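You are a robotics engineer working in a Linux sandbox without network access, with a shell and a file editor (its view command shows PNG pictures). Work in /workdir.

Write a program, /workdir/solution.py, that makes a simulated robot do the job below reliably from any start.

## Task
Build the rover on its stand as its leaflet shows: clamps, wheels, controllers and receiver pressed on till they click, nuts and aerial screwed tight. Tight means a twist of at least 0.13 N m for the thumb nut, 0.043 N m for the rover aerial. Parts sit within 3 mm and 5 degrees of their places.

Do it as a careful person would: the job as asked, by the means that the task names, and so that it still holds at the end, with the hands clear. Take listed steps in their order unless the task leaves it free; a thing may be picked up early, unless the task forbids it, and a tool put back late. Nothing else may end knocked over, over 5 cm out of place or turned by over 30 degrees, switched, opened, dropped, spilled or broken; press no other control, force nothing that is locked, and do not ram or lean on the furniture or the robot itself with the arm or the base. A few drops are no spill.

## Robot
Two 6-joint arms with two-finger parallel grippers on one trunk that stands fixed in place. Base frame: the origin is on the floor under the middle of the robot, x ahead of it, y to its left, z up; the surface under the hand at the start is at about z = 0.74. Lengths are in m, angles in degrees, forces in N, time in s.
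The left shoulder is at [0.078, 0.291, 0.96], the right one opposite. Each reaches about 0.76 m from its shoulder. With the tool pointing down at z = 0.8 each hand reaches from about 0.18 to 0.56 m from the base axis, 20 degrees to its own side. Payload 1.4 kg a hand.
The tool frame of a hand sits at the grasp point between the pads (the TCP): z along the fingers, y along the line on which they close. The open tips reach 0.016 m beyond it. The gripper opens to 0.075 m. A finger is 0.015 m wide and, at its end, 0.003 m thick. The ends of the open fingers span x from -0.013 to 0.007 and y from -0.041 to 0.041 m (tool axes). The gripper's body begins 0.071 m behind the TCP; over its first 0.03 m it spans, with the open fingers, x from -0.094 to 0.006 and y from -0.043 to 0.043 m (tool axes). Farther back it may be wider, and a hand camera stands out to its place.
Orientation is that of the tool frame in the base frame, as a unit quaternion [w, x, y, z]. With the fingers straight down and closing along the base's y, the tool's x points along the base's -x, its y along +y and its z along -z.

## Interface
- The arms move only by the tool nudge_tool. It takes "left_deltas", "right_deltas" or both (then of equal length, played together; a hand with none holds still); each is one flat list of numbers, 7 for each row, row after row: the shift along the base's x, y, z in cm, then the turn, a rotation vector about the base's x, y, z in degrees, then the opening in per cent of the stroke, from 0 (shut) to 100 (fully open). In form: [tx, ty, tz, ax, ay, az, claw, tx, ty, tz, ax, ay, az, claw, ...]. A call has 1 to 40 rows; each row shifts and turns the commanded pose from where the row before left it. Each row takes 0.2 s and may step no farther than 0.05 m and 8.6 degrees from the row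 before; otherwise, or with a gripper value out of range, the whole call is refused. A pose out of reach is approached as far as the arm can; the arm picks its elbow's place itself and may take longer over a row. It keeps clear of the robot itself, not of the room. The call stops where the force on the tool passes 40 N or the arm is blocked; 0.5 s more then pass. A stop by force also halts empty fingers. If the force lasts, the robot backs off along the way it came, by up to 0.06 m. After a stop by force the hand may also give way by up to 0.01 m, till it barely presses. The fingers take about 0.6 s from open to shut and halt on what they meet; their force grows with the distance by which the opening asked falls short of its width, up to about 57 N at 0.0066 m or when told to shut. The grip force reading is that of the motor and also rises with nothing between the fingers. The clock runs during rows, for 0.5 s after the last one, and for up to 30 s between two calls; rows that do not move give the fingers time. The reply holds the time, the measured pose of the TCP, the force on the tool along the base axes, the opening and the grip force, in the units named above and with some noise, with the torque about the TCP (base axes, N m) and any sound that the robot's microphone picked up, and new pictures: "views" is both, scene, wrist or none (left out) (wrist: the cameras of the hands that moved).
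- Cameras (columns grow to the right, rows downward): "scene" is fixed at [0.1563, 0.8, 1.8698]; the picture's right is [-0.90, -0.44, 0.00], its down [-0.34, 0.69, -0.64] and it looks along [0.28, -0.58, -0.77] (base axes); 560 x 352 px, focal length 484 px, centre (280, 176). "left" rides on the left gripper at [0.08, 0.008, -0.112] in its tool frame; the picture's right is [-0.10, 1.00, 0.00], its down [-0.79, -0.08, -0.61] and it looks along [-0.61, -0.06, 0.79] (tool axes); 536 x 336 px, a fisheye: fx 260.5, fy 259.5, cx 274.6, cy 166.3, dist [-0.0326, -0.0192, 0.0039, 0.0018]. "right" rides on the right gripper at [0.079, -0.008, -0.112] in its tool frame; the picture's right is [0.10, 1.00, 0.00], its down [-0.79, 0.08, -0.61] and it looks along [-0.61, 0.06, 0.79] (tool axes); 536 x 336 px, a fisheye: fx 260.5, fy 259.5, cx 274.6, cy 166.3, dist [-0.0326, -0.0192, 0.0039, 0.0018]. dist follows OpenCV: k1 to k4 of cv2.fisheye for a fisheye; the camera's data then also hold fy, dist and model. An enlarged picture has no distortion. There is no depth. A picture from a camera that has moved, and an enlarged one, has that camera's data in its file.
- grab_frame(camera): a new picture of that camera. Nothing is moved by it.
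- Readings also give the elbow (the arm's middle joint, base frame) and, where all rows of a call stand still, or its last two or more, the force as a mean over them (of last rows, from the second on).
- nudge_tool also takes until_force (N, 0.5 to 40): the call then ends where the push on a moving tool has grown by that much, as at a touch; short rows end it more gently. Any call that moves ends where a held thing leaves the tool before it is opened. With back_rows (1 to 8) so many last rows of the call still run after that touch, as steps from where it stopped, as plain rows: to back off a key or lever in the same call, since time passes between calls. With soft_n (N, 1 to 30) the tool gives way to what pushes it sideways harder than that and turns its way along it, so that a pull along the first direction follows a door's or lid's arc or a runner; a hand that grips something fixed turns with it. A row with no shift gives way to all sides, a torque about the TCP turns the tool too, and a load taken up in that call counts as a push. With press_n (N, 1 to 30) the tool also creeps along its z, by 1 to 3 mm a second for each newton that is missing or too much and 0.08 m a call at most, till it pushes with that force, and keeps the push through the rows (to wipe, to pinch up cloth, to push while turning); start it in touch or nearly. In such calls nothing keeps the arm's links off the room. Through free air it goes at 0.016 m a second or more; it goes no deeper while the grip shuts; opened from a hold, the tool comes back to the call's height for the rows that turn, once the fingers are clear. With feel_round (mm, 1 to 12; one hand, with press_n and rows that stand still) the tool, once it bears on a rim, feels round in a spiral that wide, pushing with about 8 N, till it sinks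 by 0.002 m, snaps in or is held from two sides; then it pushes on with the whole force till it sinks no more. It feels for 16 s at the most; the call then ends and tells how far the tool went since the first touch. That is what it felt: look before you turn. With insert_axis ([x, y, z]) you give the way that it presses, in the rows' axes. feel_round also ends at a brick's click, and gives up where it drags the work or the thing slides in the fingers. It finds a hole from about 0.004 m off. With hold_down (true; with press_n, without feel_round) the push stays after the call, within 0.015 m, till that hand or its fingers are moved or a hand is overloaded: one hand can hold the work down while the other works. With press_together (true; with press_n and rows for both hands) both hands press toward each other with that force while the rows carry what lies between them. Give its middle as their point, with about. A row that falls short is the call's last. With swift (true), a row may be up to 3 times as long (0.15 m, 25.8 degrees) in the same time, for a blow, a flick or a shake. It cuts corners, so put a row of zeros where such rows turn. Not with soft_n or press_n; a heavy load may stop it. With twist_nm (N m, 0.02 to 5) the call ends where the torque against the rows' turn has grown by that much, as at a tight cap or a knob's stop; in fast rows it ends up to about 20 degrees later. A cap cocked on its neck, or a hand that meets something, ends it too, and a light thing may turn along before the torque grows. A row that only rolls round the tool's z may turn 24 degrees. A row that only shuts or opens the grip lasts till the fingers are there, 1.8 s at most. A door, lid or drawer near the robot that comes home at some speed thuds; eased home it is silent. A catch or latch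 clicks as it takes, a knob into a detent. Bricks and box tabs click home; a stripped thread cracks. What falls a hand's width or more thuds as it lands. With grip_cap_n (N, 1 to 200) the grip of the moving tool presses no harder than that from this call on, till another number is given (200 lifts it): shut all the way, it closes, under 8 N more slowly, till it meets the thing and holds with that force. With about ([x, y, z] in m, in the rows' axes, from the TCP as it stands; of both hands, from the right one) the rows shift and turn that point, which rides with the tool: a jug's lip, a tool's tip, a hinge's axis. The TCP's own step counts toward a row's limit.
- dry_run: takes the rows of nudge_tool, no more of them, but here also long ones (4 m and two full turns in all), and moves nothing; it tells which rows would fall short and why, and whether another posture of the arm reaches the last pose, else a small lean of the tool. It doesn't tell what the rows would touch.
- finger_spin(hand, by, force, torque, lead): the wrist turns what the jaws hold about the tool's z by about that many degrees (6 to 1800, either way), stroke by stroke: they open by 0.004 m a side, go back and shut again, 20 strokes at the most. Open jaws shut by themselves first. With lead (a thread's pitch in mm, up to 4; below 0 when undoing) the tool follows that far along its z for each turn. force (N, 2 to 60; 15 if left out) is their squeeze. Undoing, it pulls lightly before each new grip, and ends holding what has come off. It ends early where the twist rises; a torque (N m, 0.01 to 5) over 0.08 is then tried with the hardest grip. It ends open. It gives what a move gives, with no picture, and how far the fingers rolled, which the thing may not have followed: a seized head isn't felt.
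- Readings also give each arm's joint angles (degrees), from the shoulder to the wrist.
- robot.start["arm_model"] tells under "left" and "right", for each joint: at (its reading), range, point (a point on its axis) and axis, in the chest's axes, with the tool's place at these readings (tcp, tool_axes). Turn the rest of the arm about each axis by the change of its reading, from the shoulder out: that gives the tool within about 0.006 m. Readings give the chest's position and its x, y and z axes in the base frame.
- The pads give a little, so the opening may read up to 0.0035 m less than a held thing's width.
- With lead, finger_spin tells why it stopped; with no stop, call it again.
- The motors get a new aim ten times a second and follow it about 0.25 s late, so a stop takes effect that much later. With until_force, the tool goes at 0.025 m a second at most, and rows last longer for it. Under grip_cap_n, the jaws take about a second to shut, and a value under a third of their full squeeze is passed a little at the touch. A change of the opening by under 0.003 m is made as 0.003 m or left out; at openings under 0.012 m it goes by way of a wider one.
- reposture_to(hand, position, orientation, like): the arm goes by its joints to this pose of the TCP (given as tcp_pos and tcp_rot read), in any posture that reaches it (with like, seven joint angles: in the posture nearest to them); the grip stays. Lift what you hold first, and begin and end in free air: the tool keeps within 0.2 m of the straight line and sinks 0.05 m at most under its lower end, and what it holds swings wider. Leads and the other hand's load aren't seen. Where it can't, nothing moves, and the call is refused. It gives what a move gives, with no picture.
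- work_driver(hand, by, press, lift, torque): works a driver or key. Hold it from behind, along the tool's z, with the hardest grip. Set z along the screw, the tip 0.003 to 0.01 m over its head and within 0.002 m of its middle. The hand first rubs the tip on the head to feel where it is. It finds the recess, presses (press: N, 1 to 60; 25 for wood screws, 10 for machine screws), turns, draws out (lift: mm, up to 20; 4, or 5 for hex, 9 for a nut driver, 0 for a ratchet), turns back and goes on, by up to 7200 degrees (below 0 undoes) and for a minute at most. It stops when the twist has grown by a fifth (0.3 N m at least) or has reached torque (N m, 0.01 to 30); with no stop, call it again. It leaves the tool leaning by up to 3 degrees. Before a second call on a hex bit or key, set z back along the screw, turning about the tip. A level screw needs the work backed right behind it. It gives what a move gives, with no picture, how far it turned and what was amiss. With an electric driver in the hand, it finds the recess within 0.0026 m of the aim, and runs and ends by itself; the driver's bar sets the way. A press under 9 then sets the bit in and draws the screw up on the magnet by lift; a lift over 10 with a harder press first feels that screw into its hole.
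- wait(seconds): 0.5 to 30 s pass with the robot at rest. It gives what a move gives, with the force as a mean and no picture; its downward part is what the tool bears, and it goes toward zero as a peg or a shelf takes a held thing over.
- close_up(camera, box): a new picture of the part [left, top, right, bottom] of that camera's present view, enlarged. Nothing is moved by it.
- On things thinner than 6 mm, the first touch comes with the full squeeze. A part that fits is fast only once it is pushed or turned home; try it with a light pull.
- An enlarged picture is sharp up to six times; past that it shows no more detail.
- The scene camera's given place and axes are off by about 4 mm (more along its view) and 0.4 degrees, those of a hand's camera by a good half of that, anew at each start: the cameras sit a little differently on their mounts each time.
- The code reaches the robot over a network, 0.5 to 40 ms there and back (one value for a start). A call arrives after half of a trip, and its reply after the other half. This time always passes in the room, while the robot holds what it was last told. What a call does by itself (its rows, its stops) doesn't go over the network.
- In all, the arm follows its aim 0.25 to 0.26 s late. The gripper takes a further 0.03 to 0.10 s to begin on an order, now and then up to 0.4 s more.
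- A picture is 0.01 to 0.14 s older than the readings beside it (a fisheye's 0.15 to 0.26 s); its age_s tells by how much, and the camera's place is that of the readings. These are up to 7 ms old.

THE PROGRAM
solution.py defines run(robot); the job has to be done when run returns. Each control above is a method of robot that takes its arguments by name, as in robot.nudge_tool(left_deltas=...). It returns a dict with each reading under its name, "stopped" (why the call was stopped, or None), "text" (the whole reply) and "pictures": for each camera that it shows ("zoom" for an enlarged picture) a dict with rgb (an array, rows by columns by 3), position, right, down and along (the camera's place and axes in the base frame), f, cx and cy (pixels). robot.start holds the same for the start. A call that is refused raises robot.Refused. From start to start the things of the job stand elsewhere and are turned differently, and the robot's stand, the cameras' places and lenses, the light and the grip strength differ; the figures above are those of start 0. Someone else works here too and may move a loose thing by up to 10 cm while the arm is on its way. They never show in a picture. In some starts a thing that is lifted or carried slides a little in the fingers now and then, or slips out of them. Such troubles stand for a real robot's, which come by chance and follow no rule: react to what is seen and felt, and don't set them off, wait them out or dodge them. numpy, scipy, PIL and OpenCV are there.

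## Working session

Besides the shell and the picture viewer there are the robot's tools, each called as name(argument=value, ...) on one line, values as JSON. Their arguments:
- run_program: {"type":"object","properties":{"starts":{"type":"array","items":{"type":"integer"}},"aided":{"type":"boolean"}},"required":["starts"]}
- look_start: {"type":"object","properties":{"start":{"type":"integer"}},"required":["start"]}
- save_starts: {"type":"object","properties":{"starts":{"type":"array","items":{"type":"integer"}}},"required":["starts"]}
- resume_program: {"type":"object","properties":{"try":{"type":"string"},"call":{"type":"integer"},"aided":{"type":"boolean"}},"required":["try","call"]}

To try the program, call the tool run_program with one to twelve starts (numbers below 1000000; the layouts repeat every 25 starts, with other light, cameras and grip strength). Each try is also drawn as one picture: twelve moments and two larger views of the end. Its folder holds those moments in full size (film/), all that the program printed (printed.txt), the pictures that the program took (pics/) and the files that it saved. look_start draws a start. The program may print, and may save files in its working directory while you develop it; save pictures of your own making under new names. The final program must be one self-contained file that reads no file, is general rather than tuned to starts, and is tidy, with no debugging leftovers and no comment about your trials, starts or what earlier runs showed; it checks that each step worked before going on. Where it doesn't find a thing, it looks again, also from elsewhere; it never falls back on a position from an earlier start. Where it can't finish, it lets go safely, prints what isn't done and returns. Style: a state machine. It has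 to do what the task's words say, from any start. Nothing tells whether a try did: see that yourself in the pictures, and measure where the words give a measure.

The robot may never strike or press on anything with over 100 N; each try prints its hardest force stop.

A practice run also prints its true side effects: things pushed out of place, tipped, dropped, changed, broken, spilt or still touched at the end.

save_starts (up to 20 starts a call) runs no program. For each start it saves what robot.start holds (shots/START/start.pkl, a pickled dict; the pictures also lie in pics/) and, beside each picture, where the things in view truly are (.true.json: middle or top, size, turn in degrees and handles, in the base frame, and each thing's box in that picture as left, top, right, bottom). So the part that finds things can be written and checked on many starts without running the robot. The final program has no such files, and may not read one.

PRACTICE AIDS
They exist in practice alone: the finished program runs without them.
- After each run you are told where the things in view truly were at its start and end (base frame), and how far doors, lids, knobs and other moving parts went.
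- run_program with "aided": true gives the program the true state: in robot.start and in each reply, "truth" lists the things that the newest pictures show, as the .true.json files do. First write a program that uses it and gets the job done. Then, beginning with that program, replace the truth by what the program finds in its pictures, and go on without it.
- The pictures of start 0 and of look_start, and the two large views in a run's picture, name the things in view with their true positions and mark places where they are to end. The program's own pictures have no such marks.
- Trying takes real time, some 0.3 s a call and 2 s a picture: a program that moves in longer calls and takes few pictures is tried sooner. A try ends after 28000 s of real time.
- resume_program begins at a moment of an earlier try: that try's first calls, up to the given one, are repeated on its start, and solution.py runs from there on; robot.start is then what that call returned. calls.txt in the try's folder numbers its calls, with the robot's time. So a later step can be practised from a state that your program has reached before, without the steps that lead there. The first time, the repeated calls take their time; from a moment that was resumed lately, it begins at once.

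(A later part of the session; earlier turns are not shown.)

```bash
cd /workdir; cat src/f_plan.py
```

```text
from e_world import *  #dev


# ---------------------------------------------------------------- grips and where the hand fits

PAD = np.array([0, 0, 11 * MM])
LEANS = range(-30, 56, 5)
HOVER, HEADROOM = 0.045, 0.095
FIRST_TURN = 45
FINGERTIP = np.array([(x, y, 16) for x in (-5.6, 6) for y in (-2.8, 2.8)]) * MM


def pinches(sites, width, leans=LEANS, cost=0.0, yaws=(0, 180)):
    """Ways to pinch a lying part. A site has the closing line as its y, and its origin where the fingertips end."""
    found = []
    for site, lean, yaw in itertools.product(sites, leans, yaws):
        R, a = tool_axes(yaw, lean), np.radians(abs(lean))
        M = site @ pose(R, UP * (5 * np.cos(a) + 6 * np.sin(a)) * MM - R @ PAD)
        found.append(SimpleNamespace(pose=M, width=width * MM, cost=cost + abs(lean - 15) / 100))
    return found


def about_x(height, angle):
    return shift(z=height) @ pose(rx(angle))


def shaft_pinches():
    """Pinches of a motor's shaft, each as near to the collar as the outline of the fingers allows."""
    face = np.array([(x, 0, z) for z in np.arange(-5, 16.1) for x in (6, np.interp(z, (-5.5, 16), (-22, -5.6)))]) * MM
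    grips = pinches([about_x(9.9, roll) @ shift(z=-5.5) for roll in range(-40, 50, 10)], 5, range(-30, 31, 10))
    for grip in grips:
        x, y, z = move(grip.pose, face).T / MM
        grip.pose = shift(20.3 - x[np.hypot(y, z - 9.9) < 4].min()) @ grip.pose
    return grips


CROSS = pose(rz(90))
GRIPS = {
    'motor': shaft_pinches()
    + pinches([about_x(9.9, roll) @ shift(-13, 0, -3) for roll in range(-30, 31, 10)], 20, range(-30, 51, 10), 0.5)
    + pinches([shift(-8, 0, 5) @ CROSS], 41.1, cost=1),
    'clamp': pinches([shift(x, -4.2, 2.5) for x in (-32, -26, -16, 16, 26, 32)], 8.4, range(-35, 51, 5)),
    'wheel': pinches([shift(x, 0, 36) for x in (-8, 0, 8)], 20),
    'battery': pinches([shift(0, 0, 8)], 34.8) + pinches([shift(x, 0, 8) for x in (-22, 22)], 34.8, cost=1)
    + pinches([shift(0, 0, 8) @ CROSS], 69.8, cost=2),
    'deck': pinches([shift(0, 0, 1.8)], 52) + pinches([shift(x, 0, 1.8) for x in (-30, 30)], 52, cost=0.5)
    + pinches([shift(x, 0, 1.8) for x in (-65, 65)], 52, cost=1.5),
    'nut': pinches([shift(z=5.5)], 19.6, yaws=(0,)),
    'controller': pinches([shift(z=10.3) @ CROSS], 26.9) + pinches([shift(z=10.3)], 19.6, cost=0.3),
    'receiver': pinches([shift(z=6.5) @ CROSS], 33.8) + pinches([shift(z=6.5)], 21.8, cost=0.3),
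    'aerial': pinches([shift(z=15)], 12.2, yaws=(0,)),
}
TURNS = {'motor': 4, 'clamp': 2, 'battery': 2, 'controller': 2, 'nut': 24, 'aerial': 24}


@functools.lru_cache
def likenesses(name):
    """The turns of a part that leave it looking the same."""
    n = TURNS.get(name, 1)
    return np.array([pose(rz(360 * k / n)) for k in range(n)])


@functools.lru_cache
def grip_poses(name):
    """The tool's pose in the part's frame, for each likeness and grip."""
    return likenesses(name)[:, None] @ inv(KINDS[name].rests[0]) @ np.array([grip.pose for grip in GRIPS[name]])


def way_out(T):
    """The direction in which open fingers come to and leave the tool pose T."""
    d = UP - T[..., 2:3, 1] * T[..., :3, 1] - 0.2 * T[..., :3, 2]
    return d / np.linalg.norm(d, axis=-1, keepdims=True)


@functools.lru_cache(64)
def hand_shape(width):
    """The hand's faces and corners; its body counts as some millimetres larger than it is."""
    solids = fingers(width) + PALM
    extra = np.array([0, 0.5, 2] * 2 + [4] * len(PALM)) * MM
    return (np.vstack([s.normals for s in solids]), np.concatenate([s.offsets + e for s, e in zip(solids, extra)]),
            np.vstack([s.corners for s in solids]), np.repeat(extra, 8))


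def distances(T, width, points):
    """How far the hand keeps from each of the points; 1 for those well beside or before it."""
    normals, offsets, corners, _ = hand_shape(round(width, 3))
    local, found = move(inv(T), points), np.ones(len(points))
    near = (np.abs(local[:, 1]) < corners[:, 1].max() + 0.008) & (local[:, 2] < 0.024)
    found[near] = (local[near] @ normals.T - offsets).reshape(near.sum(), len(offsets) // 6, 6).max(2).min(1)
    return found


def clearance(T, width, points):
    """How far the hand keeps from the points and from the table."""
    _, _, corners, extra = hand_shape(round(width, 3))
    return distances(T, width, points).min(initial=(move(T, corners)[:, 2] - extra).min() - TABLE)


def wrist_clear(arm, T, points):
    frames = links(arm.hand, inverse(arm.hand, T))
    joints = np.array([move(frames[2], np.array([-ELBOW_STEP, 0, FORE - 0.06])), frames[3][:3, 3], frames[4][:3, 3]])
    low = joints[joints[:, 2] < points[:, 2].max(initial=0) + 0.047]
    return joints[:, 2].min() > TABLE + 0.047 and all(np.linalg.norm(points - j, axis=1).min() > 0.047 for j in low)


class Station:
    """A part's pose, where it is to be taken or left (along way_in), with what stands round it. Rates the grips there."""

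    def __init__(self, name, M, around, way_in=None, thing=None, skewed=False, turning=False):
        self.name, self.pose, self.around, self.way_in, self.thing, self.turning = name, M, around, way_in, thing, turning
        self.tools, self.own, self.known = M @ grip_poses(name), move(thing.pose if thing else M, SURFACES[name]), {}
        self.slacks = ((3, 0), (1.5, 0.3)) if way_in is not None else ((14, 1), (9, 1.3)) if skewed else ((7, 0), (4, 0.3), (2.5, 0.8))

    def strain(self, arm):
        """For each likeness and grip, a cost that grows near the ends of the arm's reach; beyond them it is infinite."""
        if arm not in self.known:
            T = self.tools
            room = np.minimum(arm.room(T), arm.room(nudged(T, HOVER * way_out(T))) + 1)
            lowest = (T[..., 2, :3] @ hand_shape(0.01)[2].T - hand_shape(0.01)[3]).min(-1) + T[..., 2, 3]
            cost = np.where((room > 1) & (lowest > TABLE), 1.5 * np.exp(-np.abs(room) / 8), np.inf)
            self.known[arm] = np.maximum(cost, np.roll(cost, FIRST_TURN // 15, 0)) if self.turning else cost
        return self.known[arm]

    def space(self, v, g):
        """The widest opening that there is room for, and the cost of how tight it is; or None."""
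        if (v, g) not in self.known:
            T, width = self.tools[v, g], GRIPS[self.name][g].width
            around = self.around[np.abs(self.around - T[:3, 3] + 0.09 * T[:3, 2]).max(1) < 0.15]
            points, self.known[v, g] = np.vstack([around, self.own]), None
            shut = [(nudged(T, d * (UP if self.way_in is None else self.way_in)), width, around) for d in (0, 0.012)]
            for slack, cost in self.slacks:
                opening, least = min(width + 2 * slack * MM, STROKE), 2.5 * MM
                for trial in shut + [(nudged(T, d * way_out(T)), opening, points) for d in (0, 0.01, 0.025, HOVER)]:
                    least = min(least, clearance(*trial)) if least > 0.6 * MM else least
                if least > 0.6 * MM:
                    self.known[v, g] = opening, cost + 0.5 * (2.5 - least / MM)
                    break
        return self.known[v, g]

    def hold(self, arm, g):
        """The best way for the arm to have grip g here, or None."""
        strain = self.strain(arm)[:, g]
        for v in np.argsort(strain)[:min(np.isfinite(strain).sum(), 10)]:
            if self.space(v, g) and wrist_clear(arm, self.tools[v, g], self.around):
                opening, cost = self.space(v, g)
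                return SimpleNamespace(thing=self.thing, tool=self.tools[v, g], part=self.pose @ likenesses(self.name)[v],
                                       width=GRIPS[self.name][g].width, opening=opening, cost=cost + strain[v])
        return None

    def can_take(self, arms):
        return any(self.hold(arm, g) for arm in arms for g in np.argsort(self.strain(arm).min(0)))


def cheapest(options):
    return min((option for option in options if option), key=lambda option: option.cost, default=None)


def hopes(arms, sources, targets):
    """For each way to pair them, the least that each grip can cost, going by the arms' reach alone."""
    own = np.array([grip.cost for grip in GRIPS[sources[0].name]])
    return [(own + source.strain(arm).min(0) + target.strain(arm).min(0), arm, source, target)
            for arm, source, target in itertools.product(arms, sources, targets)]


def hope(arms, sources, targets):
    return min(costs.min() for costs, *_ in hopes(arms, sources, targets))


def best_carry(arms, sources, targets):
    """The best way for one arm to carry a part from one of the sources to one of the targets, or None."""
    options = [(cost, g, *pair) for costs, *pair in hopes(arms, sources, targets) for g, cost in enumerate(costs)]
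    best = None
    for least, g, arm, source, target in sorted(options, key=lambda option: option[0]):
        if least >= (best.cost - 0.1 if best else np.inf):
            break
        leave = target.hold(arm, g)
        take = leave and source.hold(arm, g)
        if take:
            cost = GRIPS[source.name][g].cost + take.cost + leave.cost
            best = cheapest([best, SimpleNamespace(arm=arm, take=take, leave=leave, cost=cost, staged=False)])
    return best


POKES = np.array([pose(tool_axes(yaw, lean) @ rz(roll)) for yaw, lean, roll in itertools.product(
    range(-90, 91, 15), (0, 10, 20, 30, 40, 45, 50, 55, 60, 65, 70, 80), (0, -60, 60, -90, 90))])
WIGGLES = np.array([pose(turn_matrix(v)) for v in itertools.product((0, -1.5, 1.5), repeat=3)])


def fingertip_on(tools, point, push):
    """The tool poses, shifted so that the shut fingers touch the point with what is foremost along push."""
    tips = FINGERTIP @ tools[:, :3, :3].transpose(0, 2, 1)
    touching = np.exp((tips @ push - (tips @ push).max(1, keepdims=True)) / (0.4 * MM))[..., None]
    return nudged(tools, point - tools[:, :3, 3] - (tips * touching).sum(1) / touching.sum(1))


def pokes(arms, point, push, around, force, margin=2.5 * MM):
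    """The arms and poses in which shut fingers can press on a point along the direction push, best first."""
    tools = fingertip_on(POKES[POKES[:, :3, 2] @ push > 0.3], point, push)
    around, found = around[np.linalg.norm(around - point, axis=1) < 0.32], []
    for arm in arms:
        rooms = np.minimum(arm.room(tools), arm.room(nudged(tools, -0.025 * push)))
        for T, room in zip(tools[rooms > 2], rooms[rooms > 2]):
            pushed = arm.straightest(T, push, point, force) if force > 5 else push
            slant = 1.0 if pushed is None else np.linalg.norm(np.cross(pushed, push)) / force
            found.append((1.5 * np.exp(-room / 8) + 1 - T[:3, 2] @ push + 0.3 * abs(T[2, 1]) + 3 * slant, arm, T))
    for _, arm, T in sorted(found, key=lambda f: f[0]):
        if all(clearance(nudged(T, -d * push), 0.0, around) > margin for d in (0, 0.012, 0.025)) and wrist_clear(arm, T, around):
            yield arm, T


def glide(arm, T, points, around, least):
    """Tool poses that keep the fingertip on each of the points in turn, turning a little where hand or joints
    would run short of room; or None."""
    path = []
    for point in points:
        tools = fingertip_on(WIGGLES @ T, point, -UP)
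        near = around[distances(tools[0], 0.0, around) < 0.012]
        ease = np.minimum([clearance(M, 0.0, near) / MM for M in tools], np.minimum(2 * arm.room(tools) - 5, 3))
        if ease.max() < least:
            return None
        T = tools[ease.argmax()]
        path.append(T)
    return path


def longest_run(free):
    """The longest run of true entries, counted downward round a ring."""
    count, best = len(free), []
    for first in range(count):
        run = list(itertools.takewhile(lambda v: free[v], ((first - k) % count for k in range(count))))
        best = max(best, run, key=len)
    return best


def best_arc(arms, station):
    """An arm and its tool poses along the longest clockwise turn of a part on its stud."""
    options = [(longest_run(station.strain(arm)[:, g] < 1.1), arm, g) for arm in arms for g in range(station.tools.shape[1])]
    best = (None, [])
    for run, arm, g in sorted(options, key=lambda option: -len(option[0])):
        if len(run) > len(best[1]):
            run = longest_run([v in run and bool(station.space(v, g)) and station.space(v, g)[1] < 0.8
                               and wrist_clear(arm, station.tools[v, g], station.around) for v in range(len(station.tools))])
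            best = max(best, (arm, station.tools[run, g]), key=lambda b: len(b[1]))
    return best


def depth_in(points, shape):
    """How far each of the points lies inside the outline that a shape has from above."""
    hull = cv2.convexHull((shape[:, :2] / MM).astype(np.float32))
    return np.array([cv2.pointPolygonTest(hull, (float(x), float(y)), True) for x, y in points[:, :2] / MM]) * MM


def top_spots(thing):
    """Some points, spread over a part's top, that a fingertip can rest on."""
    shape = move(thing.pose, SURFACES[thing.name])
    body = max(thing.solids, key=lambda s: np.ptp(s.corners, axis=0).prod() / len(s.corners) ** 0.5)
    corners = move(thing.pose, body.corners)
    spots = corners.mean(0) + np.array(list(itertools.product(range(-46, 47, 2), range(-46, 47, 2), [0]))) * MM
    spots, chosen = spots[depth_in(spots, corners) > 2.8 * MM], [corners.mean(0)]
    for _ in range(12):
        chosen.append(spots[cKDTree(chosen).query(spots)[0].argmax()])
    return np.array([(*p[:2], shape[np.linalg.norm((shape - p)[:, :2], axis=1) < 6 * MM, 2].max(initial=TABLE)) for p in chosen])


def drag_spots(thing, tops, angle):
    """Where a fingertip can move a part toward a heading, each with a cost and the force to bear down with: behind the
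    part and below its top, or else on its top, so far back that the table's friction cannot tip it."""
    shape, ahead = move(thing.pose, SURFACES[thing.name]), rz(angle)[:, 0]
    line = shape.mean(0) - np.arange(0, 0.11, MM)[:, None] * ahead
    behind = line[np.argmax(depth_in(line, shape) < -7 * MM)]
    away = np.linalg.norm((shape - behind)[:, :2], axis=1)
    top = shape[away < away.min() + 6 * MM, 2].max()
    found = [(cost, (*behind[:2], max(top - depth * MM, TABLE + 4 * MM)), 0.0) for depth, cost in ((9, 0), (5, 0.4))]
    firm = depth_in(tops + (tops[:, 2:] - TABLE) * ahead, shape[shape[:, 2] < TABLE + 0.008])
    return found + [(4 - 0.3 * min(firm[k] / MM, 9), tuple(tops[k]), 2.5) for k in np.argsort(-firm)[:6] if firm[k] > -3 * MM]


def best_drag(arms, thing, around, later):
    """An arm, the tool poses along which its shut fingers drag a part to a nearer or freer place, away from what
    stands round it now and later, and the force to bear down with; or None."""
    shape, tops = move(thing.pose, SURFACES[thing.name]), top_spots(thing)
    middle, present, future = shape.mean(0), cKDTree(around[:, :2]), cKDTree(later[:, :2])
    around = around[np.linalg.norm(around - middle, axis=1) < 0.35]
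    least, options = min(present.query(shape[::3, :2])[0].min() - 0.5 * MM, 5 * MM), []

    def badness(way):
        room = future.query(shape[::3, :2] + way[:2])[0].min()
        return 30 * max(stretch(middle + way) - 0.58, 0) - 30 * min(room, 0.035) + 2 * np.linalg.norm(way)

    @functools.cache
    def starts(spot, tight):
        found = itertools.islice(pokes(arms, np.array(spot), -UP, around, 2, (-8 if tight else 2.5) * MM), 5)
        return [(arm, glide(arm, T, np.array([spot] * 6), around, -np.inf)[-1]) for arm, T in found]

    for angle in range(0, 360, 15):
        spots = drag_spots(thing, tops, angle)
        for way in np.outer((0.03, 0.06, 0.09, 0.12), rz(angle)[:, 0]):
            free = all(present.query(shape[::3, :2] + k * way[:2])[0].min() > least for k in np.linspace(0.1, 1, 10))
            if free and within_reach(middle + 1.2 * way) and badness(way) < badness(0 * way) + 0.3:
                options += [(badness(way) + cost + 2 * tight, way, spot, force, tight)
                            for cost, spot, force in spots for tight in (False, True)]
    for _, way, spot, force, tight in sorted(options, key=lambda option: option[0]):
        for arm, T in starts(spot, tight):
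            path = glide(arm, T, np.linspace(spot, spot + way, int(np.linalg.norm(way) / 0.006) + 1), around, -2.5 if tight else 1.5)
            if path:
                return arm, np.array(path), force
    return None
```

```bash
cd /workdir; cat src/g_job.py src/i_machine.py
```

```text
from f_plan import *  #dev


# ---------------------------------------------------------------- the job

PARK = np.array([0, -50, 110, 85, 90, 0.0])
STANCES = ((25, 0, 0), (25, 0, 70), (35, 35, 30), (55, 0, 0), (40, 0, 0, 0.22), (35, -35, -30), (25, 0, -70), (10, 0, 0))
SEARCH_ORDER = (('chassis',), ('rack',), ('holder', 'deck', 'battery'),
                ('clamp', 'motor', 'nut', 'controller', 'receiver', 'wheel', 'aerial'))
SWEEP = [(x, y) for i, y in enumerate((-0.09, -0.27, -0.45, 0.09, 0.27, 0.45)) for x in (0.38, 0.55, 0.72)[::(-1) ** i]]
THREADS = {'nut': SimpleNamespace(length=4.6, pitch=0.8, tight=0.13, grip=50),
           'aerial': SimpleNamespace(length=4.6, pitch=0.8, tight=0.043, grip=28)}


class Seat:
    """A part's place on its base. The part comes from the side way, can first touch at the height rim (mm), is in
    its seat below the height inside, and is then left to rest, pressed till it clicks, poked home or screwed down."""

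    def __init__(self, name, base, home, rim, inside, finish='rest', way=(0, 0, 1), poses=None):
        self.name, self.base, self.home, self.poses = name, base, home, poses or [home]
        self.rim, self.inside, self.finish, self.way = rim * MM, inside * MM, finish, np.array(way, float)
        self.sway = ((0,), (0,))
        self.thing, self.fast, self.done = None, False, False


def motor_seat(x, side):
    """A motor comes down a little too far out, to pass the socket, and then moves in, to pass the wall."""
    seat = Seat('motor', 'chassis', shift(x, side * 35.4, 10) @ pose(rz(90 * side) @ ry(90)), SOCKET_TOP, 2.5)
    seat.sway = ((16.5, 18.5), (-0.6, 1.4))
    return seat


def clamp_seat(x):
    """A clamp is held with a finger under it, so it is left with its peg half in, leaning away from the hand."""
    poses = [shift(x, 0, SOCKET_TOP - 3.8) @ pose(ry(10) @ rx(side)) @ shift(z=12) @ CROSS for side in (-4, 4)]
    return Seat('clamp', 'chassis', shift(x, 0, SOCKET_TOP) @ CROSS, 5, 1.8, 'poke', poses=poses)


def screw_seat(name, x, foot, top):
    """A threaded part is left where its thread begins."""
    start = foot + THREADS[name].length
    return Seat(name, 'deck', shift(x, 0, foot), top - start, (top - start) / 2, 'screw', poses=[shift(x, 0, start)])


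def leaflet():
    """The steps in the leaflet's order; within a step, the far places come first."""
    corners = list(itertools.product((AXLE, -AXLE), (1, -1)))
    return [*[motor_seat(x, s) for x, s in corners], clamp_seat(AXLE), clamp_seat(-AXLE),
            *[Seat('wheel', 'chassis', shift(x, s * 63, 10) @ pose(rz(90 - 90 * s) @ rx(-90)), 12, 5.5, 'click', (0, s, 0))
              for x, s in corners],
            Seat('battery', 'chassis', np.eye(4), 5.4, 2.7),
            Seat('deck', 'chassis', shift(z=POST_TOP), STUD_TOP - POST_TOP, 3),
            *[screw_seat('nut', x, DECK_FLOOR, STUD_TOP - POST_TOP) for x in (POST, -POST)],
            *[Seat('controller', 'deck', shift(x, 0, DECK_FLOOR + 1) @ CROSS, 3.3, 2.3, 'click') for x in (CONTROLLER_X, -CONTROLLER_X)],
            Seat('receiver', 'deck', shift(RECEIVER_X, 0, DECK_FLOOR + 1) @ CROSS, 3.3, 2.3, 'click'),
            screw_seat('aerial', MAST, MAST_FOOT, MAST_TOP)]


class Workbench:
    """The two arms and what is known of the things before them, with the basic moves and looks."""

    def __init__(self, robot):
        self.robot, self.arms = robot, [Arm(hand, robot) for hand in SIDE]
        self.arms[0].other, self.arms[1].other = self.arms[::-1]
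        self.things, self.frame, self.seats = [], [], leaflet()

    @property
    def chassis(self):
        return self.frame[0]

    def loose(self, name):
        return [t for t in self.things if t.name == name and t.parent is None]

    def missing(self):
        return [name for name in KINDS if sum(t.name == name for t in self.things) < KINDS[name].count]

    def points(self, without=None):
        return np.vstack([move(t.pose, SURFACES[t.name]) for t in self.things if t is not without and t.parent not in self.arms])

    def later_points(self, thing):
        """What will stand round a part by its turn: all that does now, and the parts fitted earlier with their ways in."""
        earlier = itertools.takewhile(lambda seat: seat.name != thing.name, self.seats)
        return np.vstack([self.points(thing)] + [
            move(self.chassis.pose @ nudged(seat.home, d * seat.way), SURFACES[seat.name])
            for seat in earlier if seat.base == 'chassis' and not seat.done for d in (0, 0.02 * (1 - seat.way[2]))])

    def bodies(self, view, *without):
        """All that may hide something in a view."""
        back = inv(view.pose)
        near = [t for t in self.things if t not in without
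                and view.inside(view.pixel(move(back @ t.pose, SURFACES[t.name][::5])), -10).any()]
        hands = []
        if hasattr(view, 'arm'):
            other = view.arm.other
            hands = [(fingers(round(view.width, 4)), view.tool), (fingers(round(other.width, 4)), back @ other.pose)]
        return [(t.solids, back @ t.pose) for t in near] + hands

    # ------------------------------------------------------------ moving

    def travel(self, arm, M, still=1):
        """Goes to M by the joints, with the other arm out of the way."""
        self.park(arm.other)
        self.swing(arm, M, still)

    def park(self, arm):
        if np.abs(inverse(arm.hand, arm.aim) - PARK).max() > 15:
            self.swing(arm, arm.at(PARK), 0)

    def swing(self, arm, M, still):
        """Keeps hand and load high enough over all that stands on the table."""
        shape = hand_shape(STROKE)[2]
        if arm.load:
            shape = np.vstack([shape, move(arm.load.local, SURFACES[arm.load.name][::10])])
        ceiling = max(TABLE + HEADROOM, self.points()[:, 2].max() + 0.02 if self.things else 0)
        start, end = arm.q, arm.joints(M)
        path = []
        for q in np.linspace(start, end, int(np.abs(end - start).max() / 6) + 2):
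            P = arm.at(q)
            P = nudged(P, UP * max(0, ceiling - move(P, shape)[:, 2].min()))
            path.append(arm.at(np.clip(arm.joints(P), LOW, HIGH)))
        arm.sag = arm.sag / 2
        arm.follow(path + [M], still)

    def viewpoint(self, arm, target, lean, side=0.0, roll=0.0, distance=0.11):
        """A tool pose that shows the target, leaned as asked or as much more as the arm's reach needs."""
        for more in range(0, 60, 5):
            R = tool_axes(heading(target - shoulder(arm.hand)), lean + more, side) @ rz(roll)
            M = pose(R, target - distance * R[:, 2])
            M[2, 3] += max(0, TABLE + HEADROOM - move(M, hand_shape(STROKE)[2])[:, 2].min())
            if arm.room(M) > 4:
                return M
        return None

    def openness(self, arm, M, points, without=None):
        """The share of the points that nothing hides from the hand's camera at the tool pose M."""
        back = inv(M @ arm.mount)
        points = move(back, points)
        bodies = [(t.solids, back @ t.pose) for t in self.things if t is not without and t.parent not in self.arms]
        return np.mean(cast(bodies, points / points[:, 2:])[0] > points[:, 2] - 2 * MM)

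    def viewpoints(self, points, without=None, distance=0.11):
        """The arms and tool poses that show the points, best first."""
        found, target = [], points.mean(0)
        for arm, (side, roll) in itertools.product(self.arms, ((0, 0), (0, 90), (0, -90), (30, 0), (-30, 0))):
            M = self.viewpoint(arm, target, 20, side, roll, distance)
            if M is not None:
                far = np.linalg.norm(target - shoulder(arm.hand))
                found.append((self.openness(arm, M, points, without) - (abs(roll) + abs(side)) / 600 - far, arm, M))
        return [f[1:] for f in sorted(found, key=lambda f: -f[0])]

    # ------------------------------------------------------------ looking

    def sight_chassis(self, view, tries=12):
        """The chassis's pose as a hand's view shows it, or None. The arm's calibration learns from the sight."""
        calibration, known = view.arm.calibration, self.chassis.pose
        solids = self.chassis.solids + [s.moved(t.local) for t in self.frame[1:] for s in t.solids]
        guess, others = inv(view.pose) @ known, self.bodies(view, *self.frame)
        fit = locate(view, solids, guess, 2 * calibration.doubt(view, known) + doubt([0.1] * 3 + [0.4] * 3), others, tries)
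        trace('chassis', view, fit, solids, others, guess)  #dev
        if fit.found < 0.5:
            return None
        calibration.add(view, known, fit)
        view.pose = calibration.camera(view)
        return view.pose @ fit.pose

    def measure_camera(self, arm):
        """Finds how the camera sits on the hand from how it sees the fingers."""
        arm.open_to(0.03)
        view = arm.look(move(arm.pose, np.array([0, 0, -0.005])), 0.04)
        solids = fingers(round(view.width, 4), 'grey')
        fit = locate(view, solids, view.tool, doubt([0.2, 0.2, 0.2, 2, 2, 4], inv(view.tool)))
        trace('fingers', view, fit, solids, (), view.tool)  #dev
        arm.open_to(STROKE, 3)
        if fit.found > 0.4:
            tip = np.array([0, 0, 0.01])
            arm.calibration.camera_shift = tip - move(inv(view.tool) @ fit.pose, tip)

    def calibrate(self, arm):
        """Looks at the chassis from many sides; returns how often it was found."""
        target = move(self.chassis.pose, np.array([0, 0, 0.01]))
        stances = [M for M in (self.viewpoint(arm, target, *stance) for stance in STANCES) if M is not None]
        seen = 0
        for i, M in enumerate(stances):
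            self.travel(arm, M, 2)
            if i == 0:
                self.measure_camera(arm)
            seen += self.sight_chassis(arm.look(target, 0.125), 150 if seen < 3 else 40) is not None
        return seen

    def add(self, thing):
        """Notes a thing with what it holds. The wheels stand in their racks as they will sit on that side of the rover."""
        self.things.append(thing)
        say('   found', thing.name, thing.pose[:3, 3] / MM, thing.merit)  #dev
        if thing.name == 'chassis':
            thing.put(pose(rz(heading(thing.pose[:, 0])), (*thing.pose[:2, 3], TABLE + STAND)))
            self.frame = [thing]
        for name, M in CONTENTS.get(thing.name, []):
            if name in self.missing():
                if name == 'wheel' and thing.pose[1, 3] < self.chassis.pose[1, 3]:
                    M = M @ pose(ry(180))
                self.things.append(Thing(name, thing.pose @ M))
                self.things[-1].home = thing

    def discover(self, view):
        """Notes all missing things that a view shows."""
        for names in SEARCH_ORDER:
            if self.frame or 'chassis' in names:
                for thing in detect(view, [n for n in names if n in self.missing()], self.things, self.bodies(view)):
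                    self.add(thing)

    def look_from_above(self):
        for arm in self.arms:
            self.park(arm)
        view = overview(self.robot)
        keep(f'overview{len(self.things) or ""}', (view.rgb, view.f, view.centre, view.pose))  #dev
        self.discover(view)

    def look_round(self, point, radius=0.06):
        """Looks for missing things round a point on the table, with a hand's camera."""
        point = np.r_[point[:2], TABLE + 0.008]
        ring = np.array([point + r * radius * rz(a)[:, 0] for r in (0.3, 1) for a in range(0, 360, 30)])
        for arm, M in self.viewpoints(ring, distance=0.18)[:1]:
            arm.claw = 100.0
            self.travel(arm, M, 2)
            view = arm.look(point, 0.17)
            trace('round', view, Fit(inv(view.pose) @ self.chassis.pose), self.chassis.solids[:2], (), inv(view.pose) @ self.chassis.pose)  #dev
            self.discover(view)

    def sweep(self, names):
        """Looks over the whole table, patch by patch, until none of these kinds is missing."""
        for x, y in SWEEP:
            if set(names) & set(self.missing()):
                self.look_round((x, self.chassis.pose[1, 3] + y))

    # ------------------------------------------------------------ planning

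    def staging_places(self, thing):
        """Poses on free parts of the table where a part can be laid down to be taken anew."""
        shape, around = SURFACES[thing.name][::7], cKDTree(self.points(thing)[:, :2])
        sort, middle, places = KINDS[thing.name], self.chassis.pose[1, 3], []
        for yaw in range(0, 20 if thing.name in THREADS else sort.period, 20):
            spots = [pose(rz(yaw), (x, middle + y, TABLE)) @ sort.rests[0]
                     for x in np.arange(0.32, 0.57, 0.04) for y in np.arange(-0.42, 0.33, 0.04)]
            places += [M for M in spots if around.query(move(M, shape)[:, :2], distance_upper_bound=0.022)[0].min() > 1]
        return places[::1 + len(places) // 250]

    def base_of(self, seat):
        return next(t for t in self.frame if t.name == seat.base)

    def targets(self, seat):
        M, around = self.base_of(seat).pose, self.points(seat.thing)
        return [Station(seat.name, M @ P, around, M[:3, :3] @ seat.way, turning=seat.finish == 'screw') for P in seat.poses]

    def sources(self, things, skews, around=None):
        """The stations of loose parts; at a skew, the shutting fingers are left to turn the part by that much."""
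        return [Station(t.name, t.pose @ level(t.pose) @ pose(rz(skew)) @ inv(level(t.pose)),
                        self.points(t) if around is None else around, thing=t, skewed=skew != 0)
                for t in things for skew in skews if not (skew and t.home)]

    def awkward(self, thing):
        """Whether a loose part will be out of reach by its turn, or in the way before it."""
        later = self.later_points(thing)
        if cKDTree(later[len(self.points(thing)):]).query(move(thing.pose, SURFACES[thing.name]))[0].min() < 4 * MM:
            return True
        return not any(station.can_take(self.arms) for station in self.sources([thing], (0, -15, 15), later))

    def by_stage(self, sources, targets):
        """The best carry of a part to a staging place from which it can go to one of the targets."""
        thing, found = sources[0].thing, []
        around = self.points(thing)
        stages = [Station(thing.name, P, around, UP) for P in self.staging_places(thing)]
        costs = [hope(self.arms, sources, [s]) + hope(self.arms, [s], targets) for s in stages]
        for i in np.argsort(costs)[:min(np.isfinite(costs).sum(), 12)]:
            first = best_carry(self.arms, sources, [stages[i]])
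            second = first and best_carry(self.arms, [Station(thing.name, stages[i].pose, around)], targets)
            if second:
                first.cost, first.staged = first.cost + second.cost, True
                found.append(first)
            if len(found) == 4:
                break
        return cheapest(found)

    def route(self, things, seat):
        """The next carry toward a seat: straight there if one grip suits both ends, else to a staging place."""
        targets = self.targets(seat)
        for skews in ((0,), (-15, 15), (-30, 30)):
            sources = [s for s in self.sources(things, skews) if s.can_take(self.arms)]
            direct = [s for s in sources if s.thing.rest is not None or s.thing.home]
            best = best_carry(self.arms, direct, targets) if direct else None
            if best and best.cost < 4:
                return best
            for source in sorted(sources, key=lambda s: min(s.strain(arm).min() for arm in self.arms)):
                best = cheapest([best, self.by_stage([source], targets)])
                if best:
                    return best
        return None
from h_skills import *  #dev


# ---------------------------------------------------------------- the state machine

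MOST_STATES_A_STEP = 60


class Builder(Handler):
    """Each state is a method that does one stage of the work and returns the name of the next state."""

    def __init__(self, robot):
        super().__init__(robot)
        self.state, self.visits, self.tidied = 'survey', 0, []
        self.seat = self.carry = self.fitting = self.watcher = self.chosen = self.last_seen = None
        self.fastenings = self.searches = 0

    def run(self):
        while self.state != 'end':
            self.visits += 1
            if self.visits == MOST_STATES_A_STEP:
                self.state = 'finish'
            say('STATE', self.state, self.seat and self.seats.index(self.seat), self.seat and self.seat.name); checkpoint(self, self.state)  #dev
            try:
                self.state = getattr(self, 'do_' + self.state)()
            except (Trouble, self.robot.Refused) as trouble:
                say('TROUBLE', trouble)  #dev
                print(f'Setback: {trouble}')
                self.state = 'recover' if self.visits < MOST_STATES_A_STEP else 'end'
        undone = [seat.name for seat in self.seats if not seat.done]
        print('Not done: ' + ', '.join(undone) if undone else 'The rover is built.')

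    def forget(self, thing):
        self.things.remove(thing)
        self.last_seen, self.chosen = thing.pose[:3, 3], None
        if thing.home in self.things and not any(t.home is thing.home for t in self.loose(thing.name)):
            self.things.remove(thing.home)
        return 'search'

    def do_survey(self):
        self.look_from_above()
        if not self.frame:
            self.look_from_above()
        return 'calibrate' if self.frame else 'finish'

    def do_calibrate(self):
        for arm in self.arms:
            if len(arm.calibration.sights) < 4 and self.calibrate(arm) < 4 and self.calibrate(arm) < 2:
                return 'finish'
        self.sweep(KINDS)
        return 'tidy'

    def do_tidy(self):
        """While the chassis is bare, parts are dragged clear that could not be reached later."""
        self.visits, self.searches = 0, 0
        parts = [t for t in self.things if t.name in GRIPS and t.rest is not None and t.name != 'wheel']
        for thing in sorted(parts, key=lambda t: stretch(t.pose[:3, 3])):
            if self.tidied.count(thing.name) < 8 and self.awkward(thing):
                self.tidied.append(thing.name)
                self.chosen = thing
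                return 'drag'
        return 'choose'

    def do_choose(self):
        self.seat = next((seat for seat in self.seats if not seat.done), None)
        self.visits, self.fastenings, self.searches, self.chosen = 0, 0, 0, None
        return 'plan' if self.seat else 'finish'

    def do_search(self):
        names = [self.seat.name] if self.seat else self.missing()
        if self.last_seen is not None:
            self.look_round(self.last_seen)
        self.last_seen, self.searches = None, self.searches + 1
        if self.searches % 2 == 0:
            self.sweep(names)
        if set(names) & set(self.missing()):
            self.look_from_above()
        self.sweep(names)
        return 'plan' if not self.seat or self.loose(self.seat.name) else 'finish'

    def do_plan(self):
        if not self.seat:
            return 'tidy'
        parts = self.loose(self.seat.name)
        if not parts:
            return 'search'
        self.carry = self.chosen and self.route([self.chosen], self.seat) or self.route(parts, self.seat)
        if not self.carry:
            self.chosen = min(parts, key=lambda t: stretch(t.pose[:3, 3]))
            lying = all(t.rest is not None for t in parts)
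            return 'drag' if lying and any(target.can_take(self.arms) for target in self.targets(self.seat)) else 'finish'
        thing, inspected = self.carry.take.thing, self.carry.take.thing is self.chosen
        say('   ROUTE', self.carry.arm.hand, self.carry.take.width / MM, 'staged' if self.carry.staged else '', self.carry.cost, thing.pose[:3, 3] / MM)  #dev
        self.chosen = thing
        return 'take' if inspected and thing.spread < 3 else 'inspect'

    def do_inspect(self):
        return 'plan' if self.inspect(self.chosen, self.carry) else self.forget(self.chosen)

    def do_drag(self):
        if self.chosen.spread > 3:
            return 'plan' if self.inspect(self.chosen) else self.forget(self.chosen)
        self.drag(self.chosen)
        return self.forget(self.chosen)

    def do_take(self):
        if not self.take(self.carry.arm, self.carry.take):
            return self.forget(self.chosen)
        return 'stage' if self.carry.staged else 'fit'

    def do_stage(self):
        self.lay_down(self.carry.arm, self.carry.leave)
        self.chosen.home, self.chosen.rest = None, KINDS[self.chosen.name].rests[0]
        return 'plan'

    def do_fit(self):
        arm, seat = self.carry.arm, self.seat
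        self.fitting = fitting = Fitting(arm, seat, self.carry.leave.part, self.base_of(seat).pose)
        arm.clicked = False
        self.insert(fitting)
        if seat.finish == 'click' and not arm.clicked:
            arm.press(arm.pose, -fitting.way, fitting.thing.pose[:3, 3])
        if seat.finish == 'screw':
            fitting.start_thread()
        if seat.name == 'wheel':
            arm.sag = arm.sag * (1, 0, 1) - MM * fitting.way
        seat.thing, seat.fast, self.watcher, self.fitting = arm.load, arm.clicked or seat.finish == 'rest', arm, None
        self.let_go(arm, self.carry.leave.opening, self.chassis)
        return 'check'

    def do_check(self):
        seat, thing = self.seat, self.seat.thing
        misfit = self.misfit(seat, self.watcher)
        for arm, M in [] if misfit else self.viewpoints(move(thing.pose, SURFACES[thing.name][::9]), thing)[:4]:
            if not misfit:
                self.travel(arm, M, 2)
                misfit = self.misfit(seat, arm)
        if not misfit:
            seat.thing = None
            return self.forget(thing)
        proud, aside, lean = misfit
        slack = 1 if seat.finish == 'rest' else 1.8
        if seat.fast and abs(proud) < 2.4 * slack and aside < 2.6 * slack and lean < 4.5 * slack:
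            seat.done = True
            self.frame += [thing] if thing.name == 'deck' else []
            return 'choose'
        if proud < 14 and aside < 6 and self.fastenings < 3:
            return 'fasten'
        if seat.fast and seat.finish != 'rest':
            return 'finish'
        thing.put(thing.pose)
        thing.home, thing.rest, seat.thing, self.chosen, self.fastenings = None, None, None, thing, 0
        return 'plan'

    def do_fasten(self):
        seat = self.seat
        self.fastenings += 1
        if seat.finish == 'screw':
            self.watcher, seat.fast = self.screw(seat)
        else:
            self.watcher = self.poke(seat, (2, 4) if seat.finish == 'rest' else PRESSES)
            seat.fast |= self.watcher.clicked
        return 'check'

    def do_recover(self):
        """Frees the hands: a part that is still held goes back to where it was taken, or to its staging place."""
        if min(len(arm.calibration.sights) for arm in self.arms) < 4:
            return 'survey'
        arm, fitting, self.fitting = self.carry and self.carry.arm, self.fitting, None
        if arm and arm.load:
            thing = arm.load
            arm.send([], 3)
            if arm.width < 0.55 * self.carry.take.width:
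                thing.put(thing.pose)
                arm.load, thing.home = None, None
                self.back_off()
                return self.forget(thing)
            if fitting and fitting.height() < self.seat.rim + 0.004:
                arm.line(nudged(arm.pose, fitting.way * (self.seat.rim + 0.006 - fitting.height())), 0.005)
            if self.carry.staged:
                return 'stage'
            self.lay_down(arm, self.carry.take)
        else:
            self.back_off()
        return 'check' if self.seat and self.seat.thing else 'plan'

    def back_off(self):
        for arm in self.arms:
            if arm.pose[2, 3] < TABLE + 0.12 and not arm.load:
                arm.open_to(min(arm.width + 0.008, STROKE))
                arm.line(nudged(arm.pose, HOVER * way_out(arm.pose)), 0.008, 2)

    def do_finish(self):
        for arm in self.arms:
            if arm.load:
                self.lay_down(arm, self.carry.leave if self.carry.staged else self.carry.take)
        self.back_off()
        for arm in self.arms:
            self.park(arm)
        return 'end'


def run(robot):
    Builder(robot).run()
```

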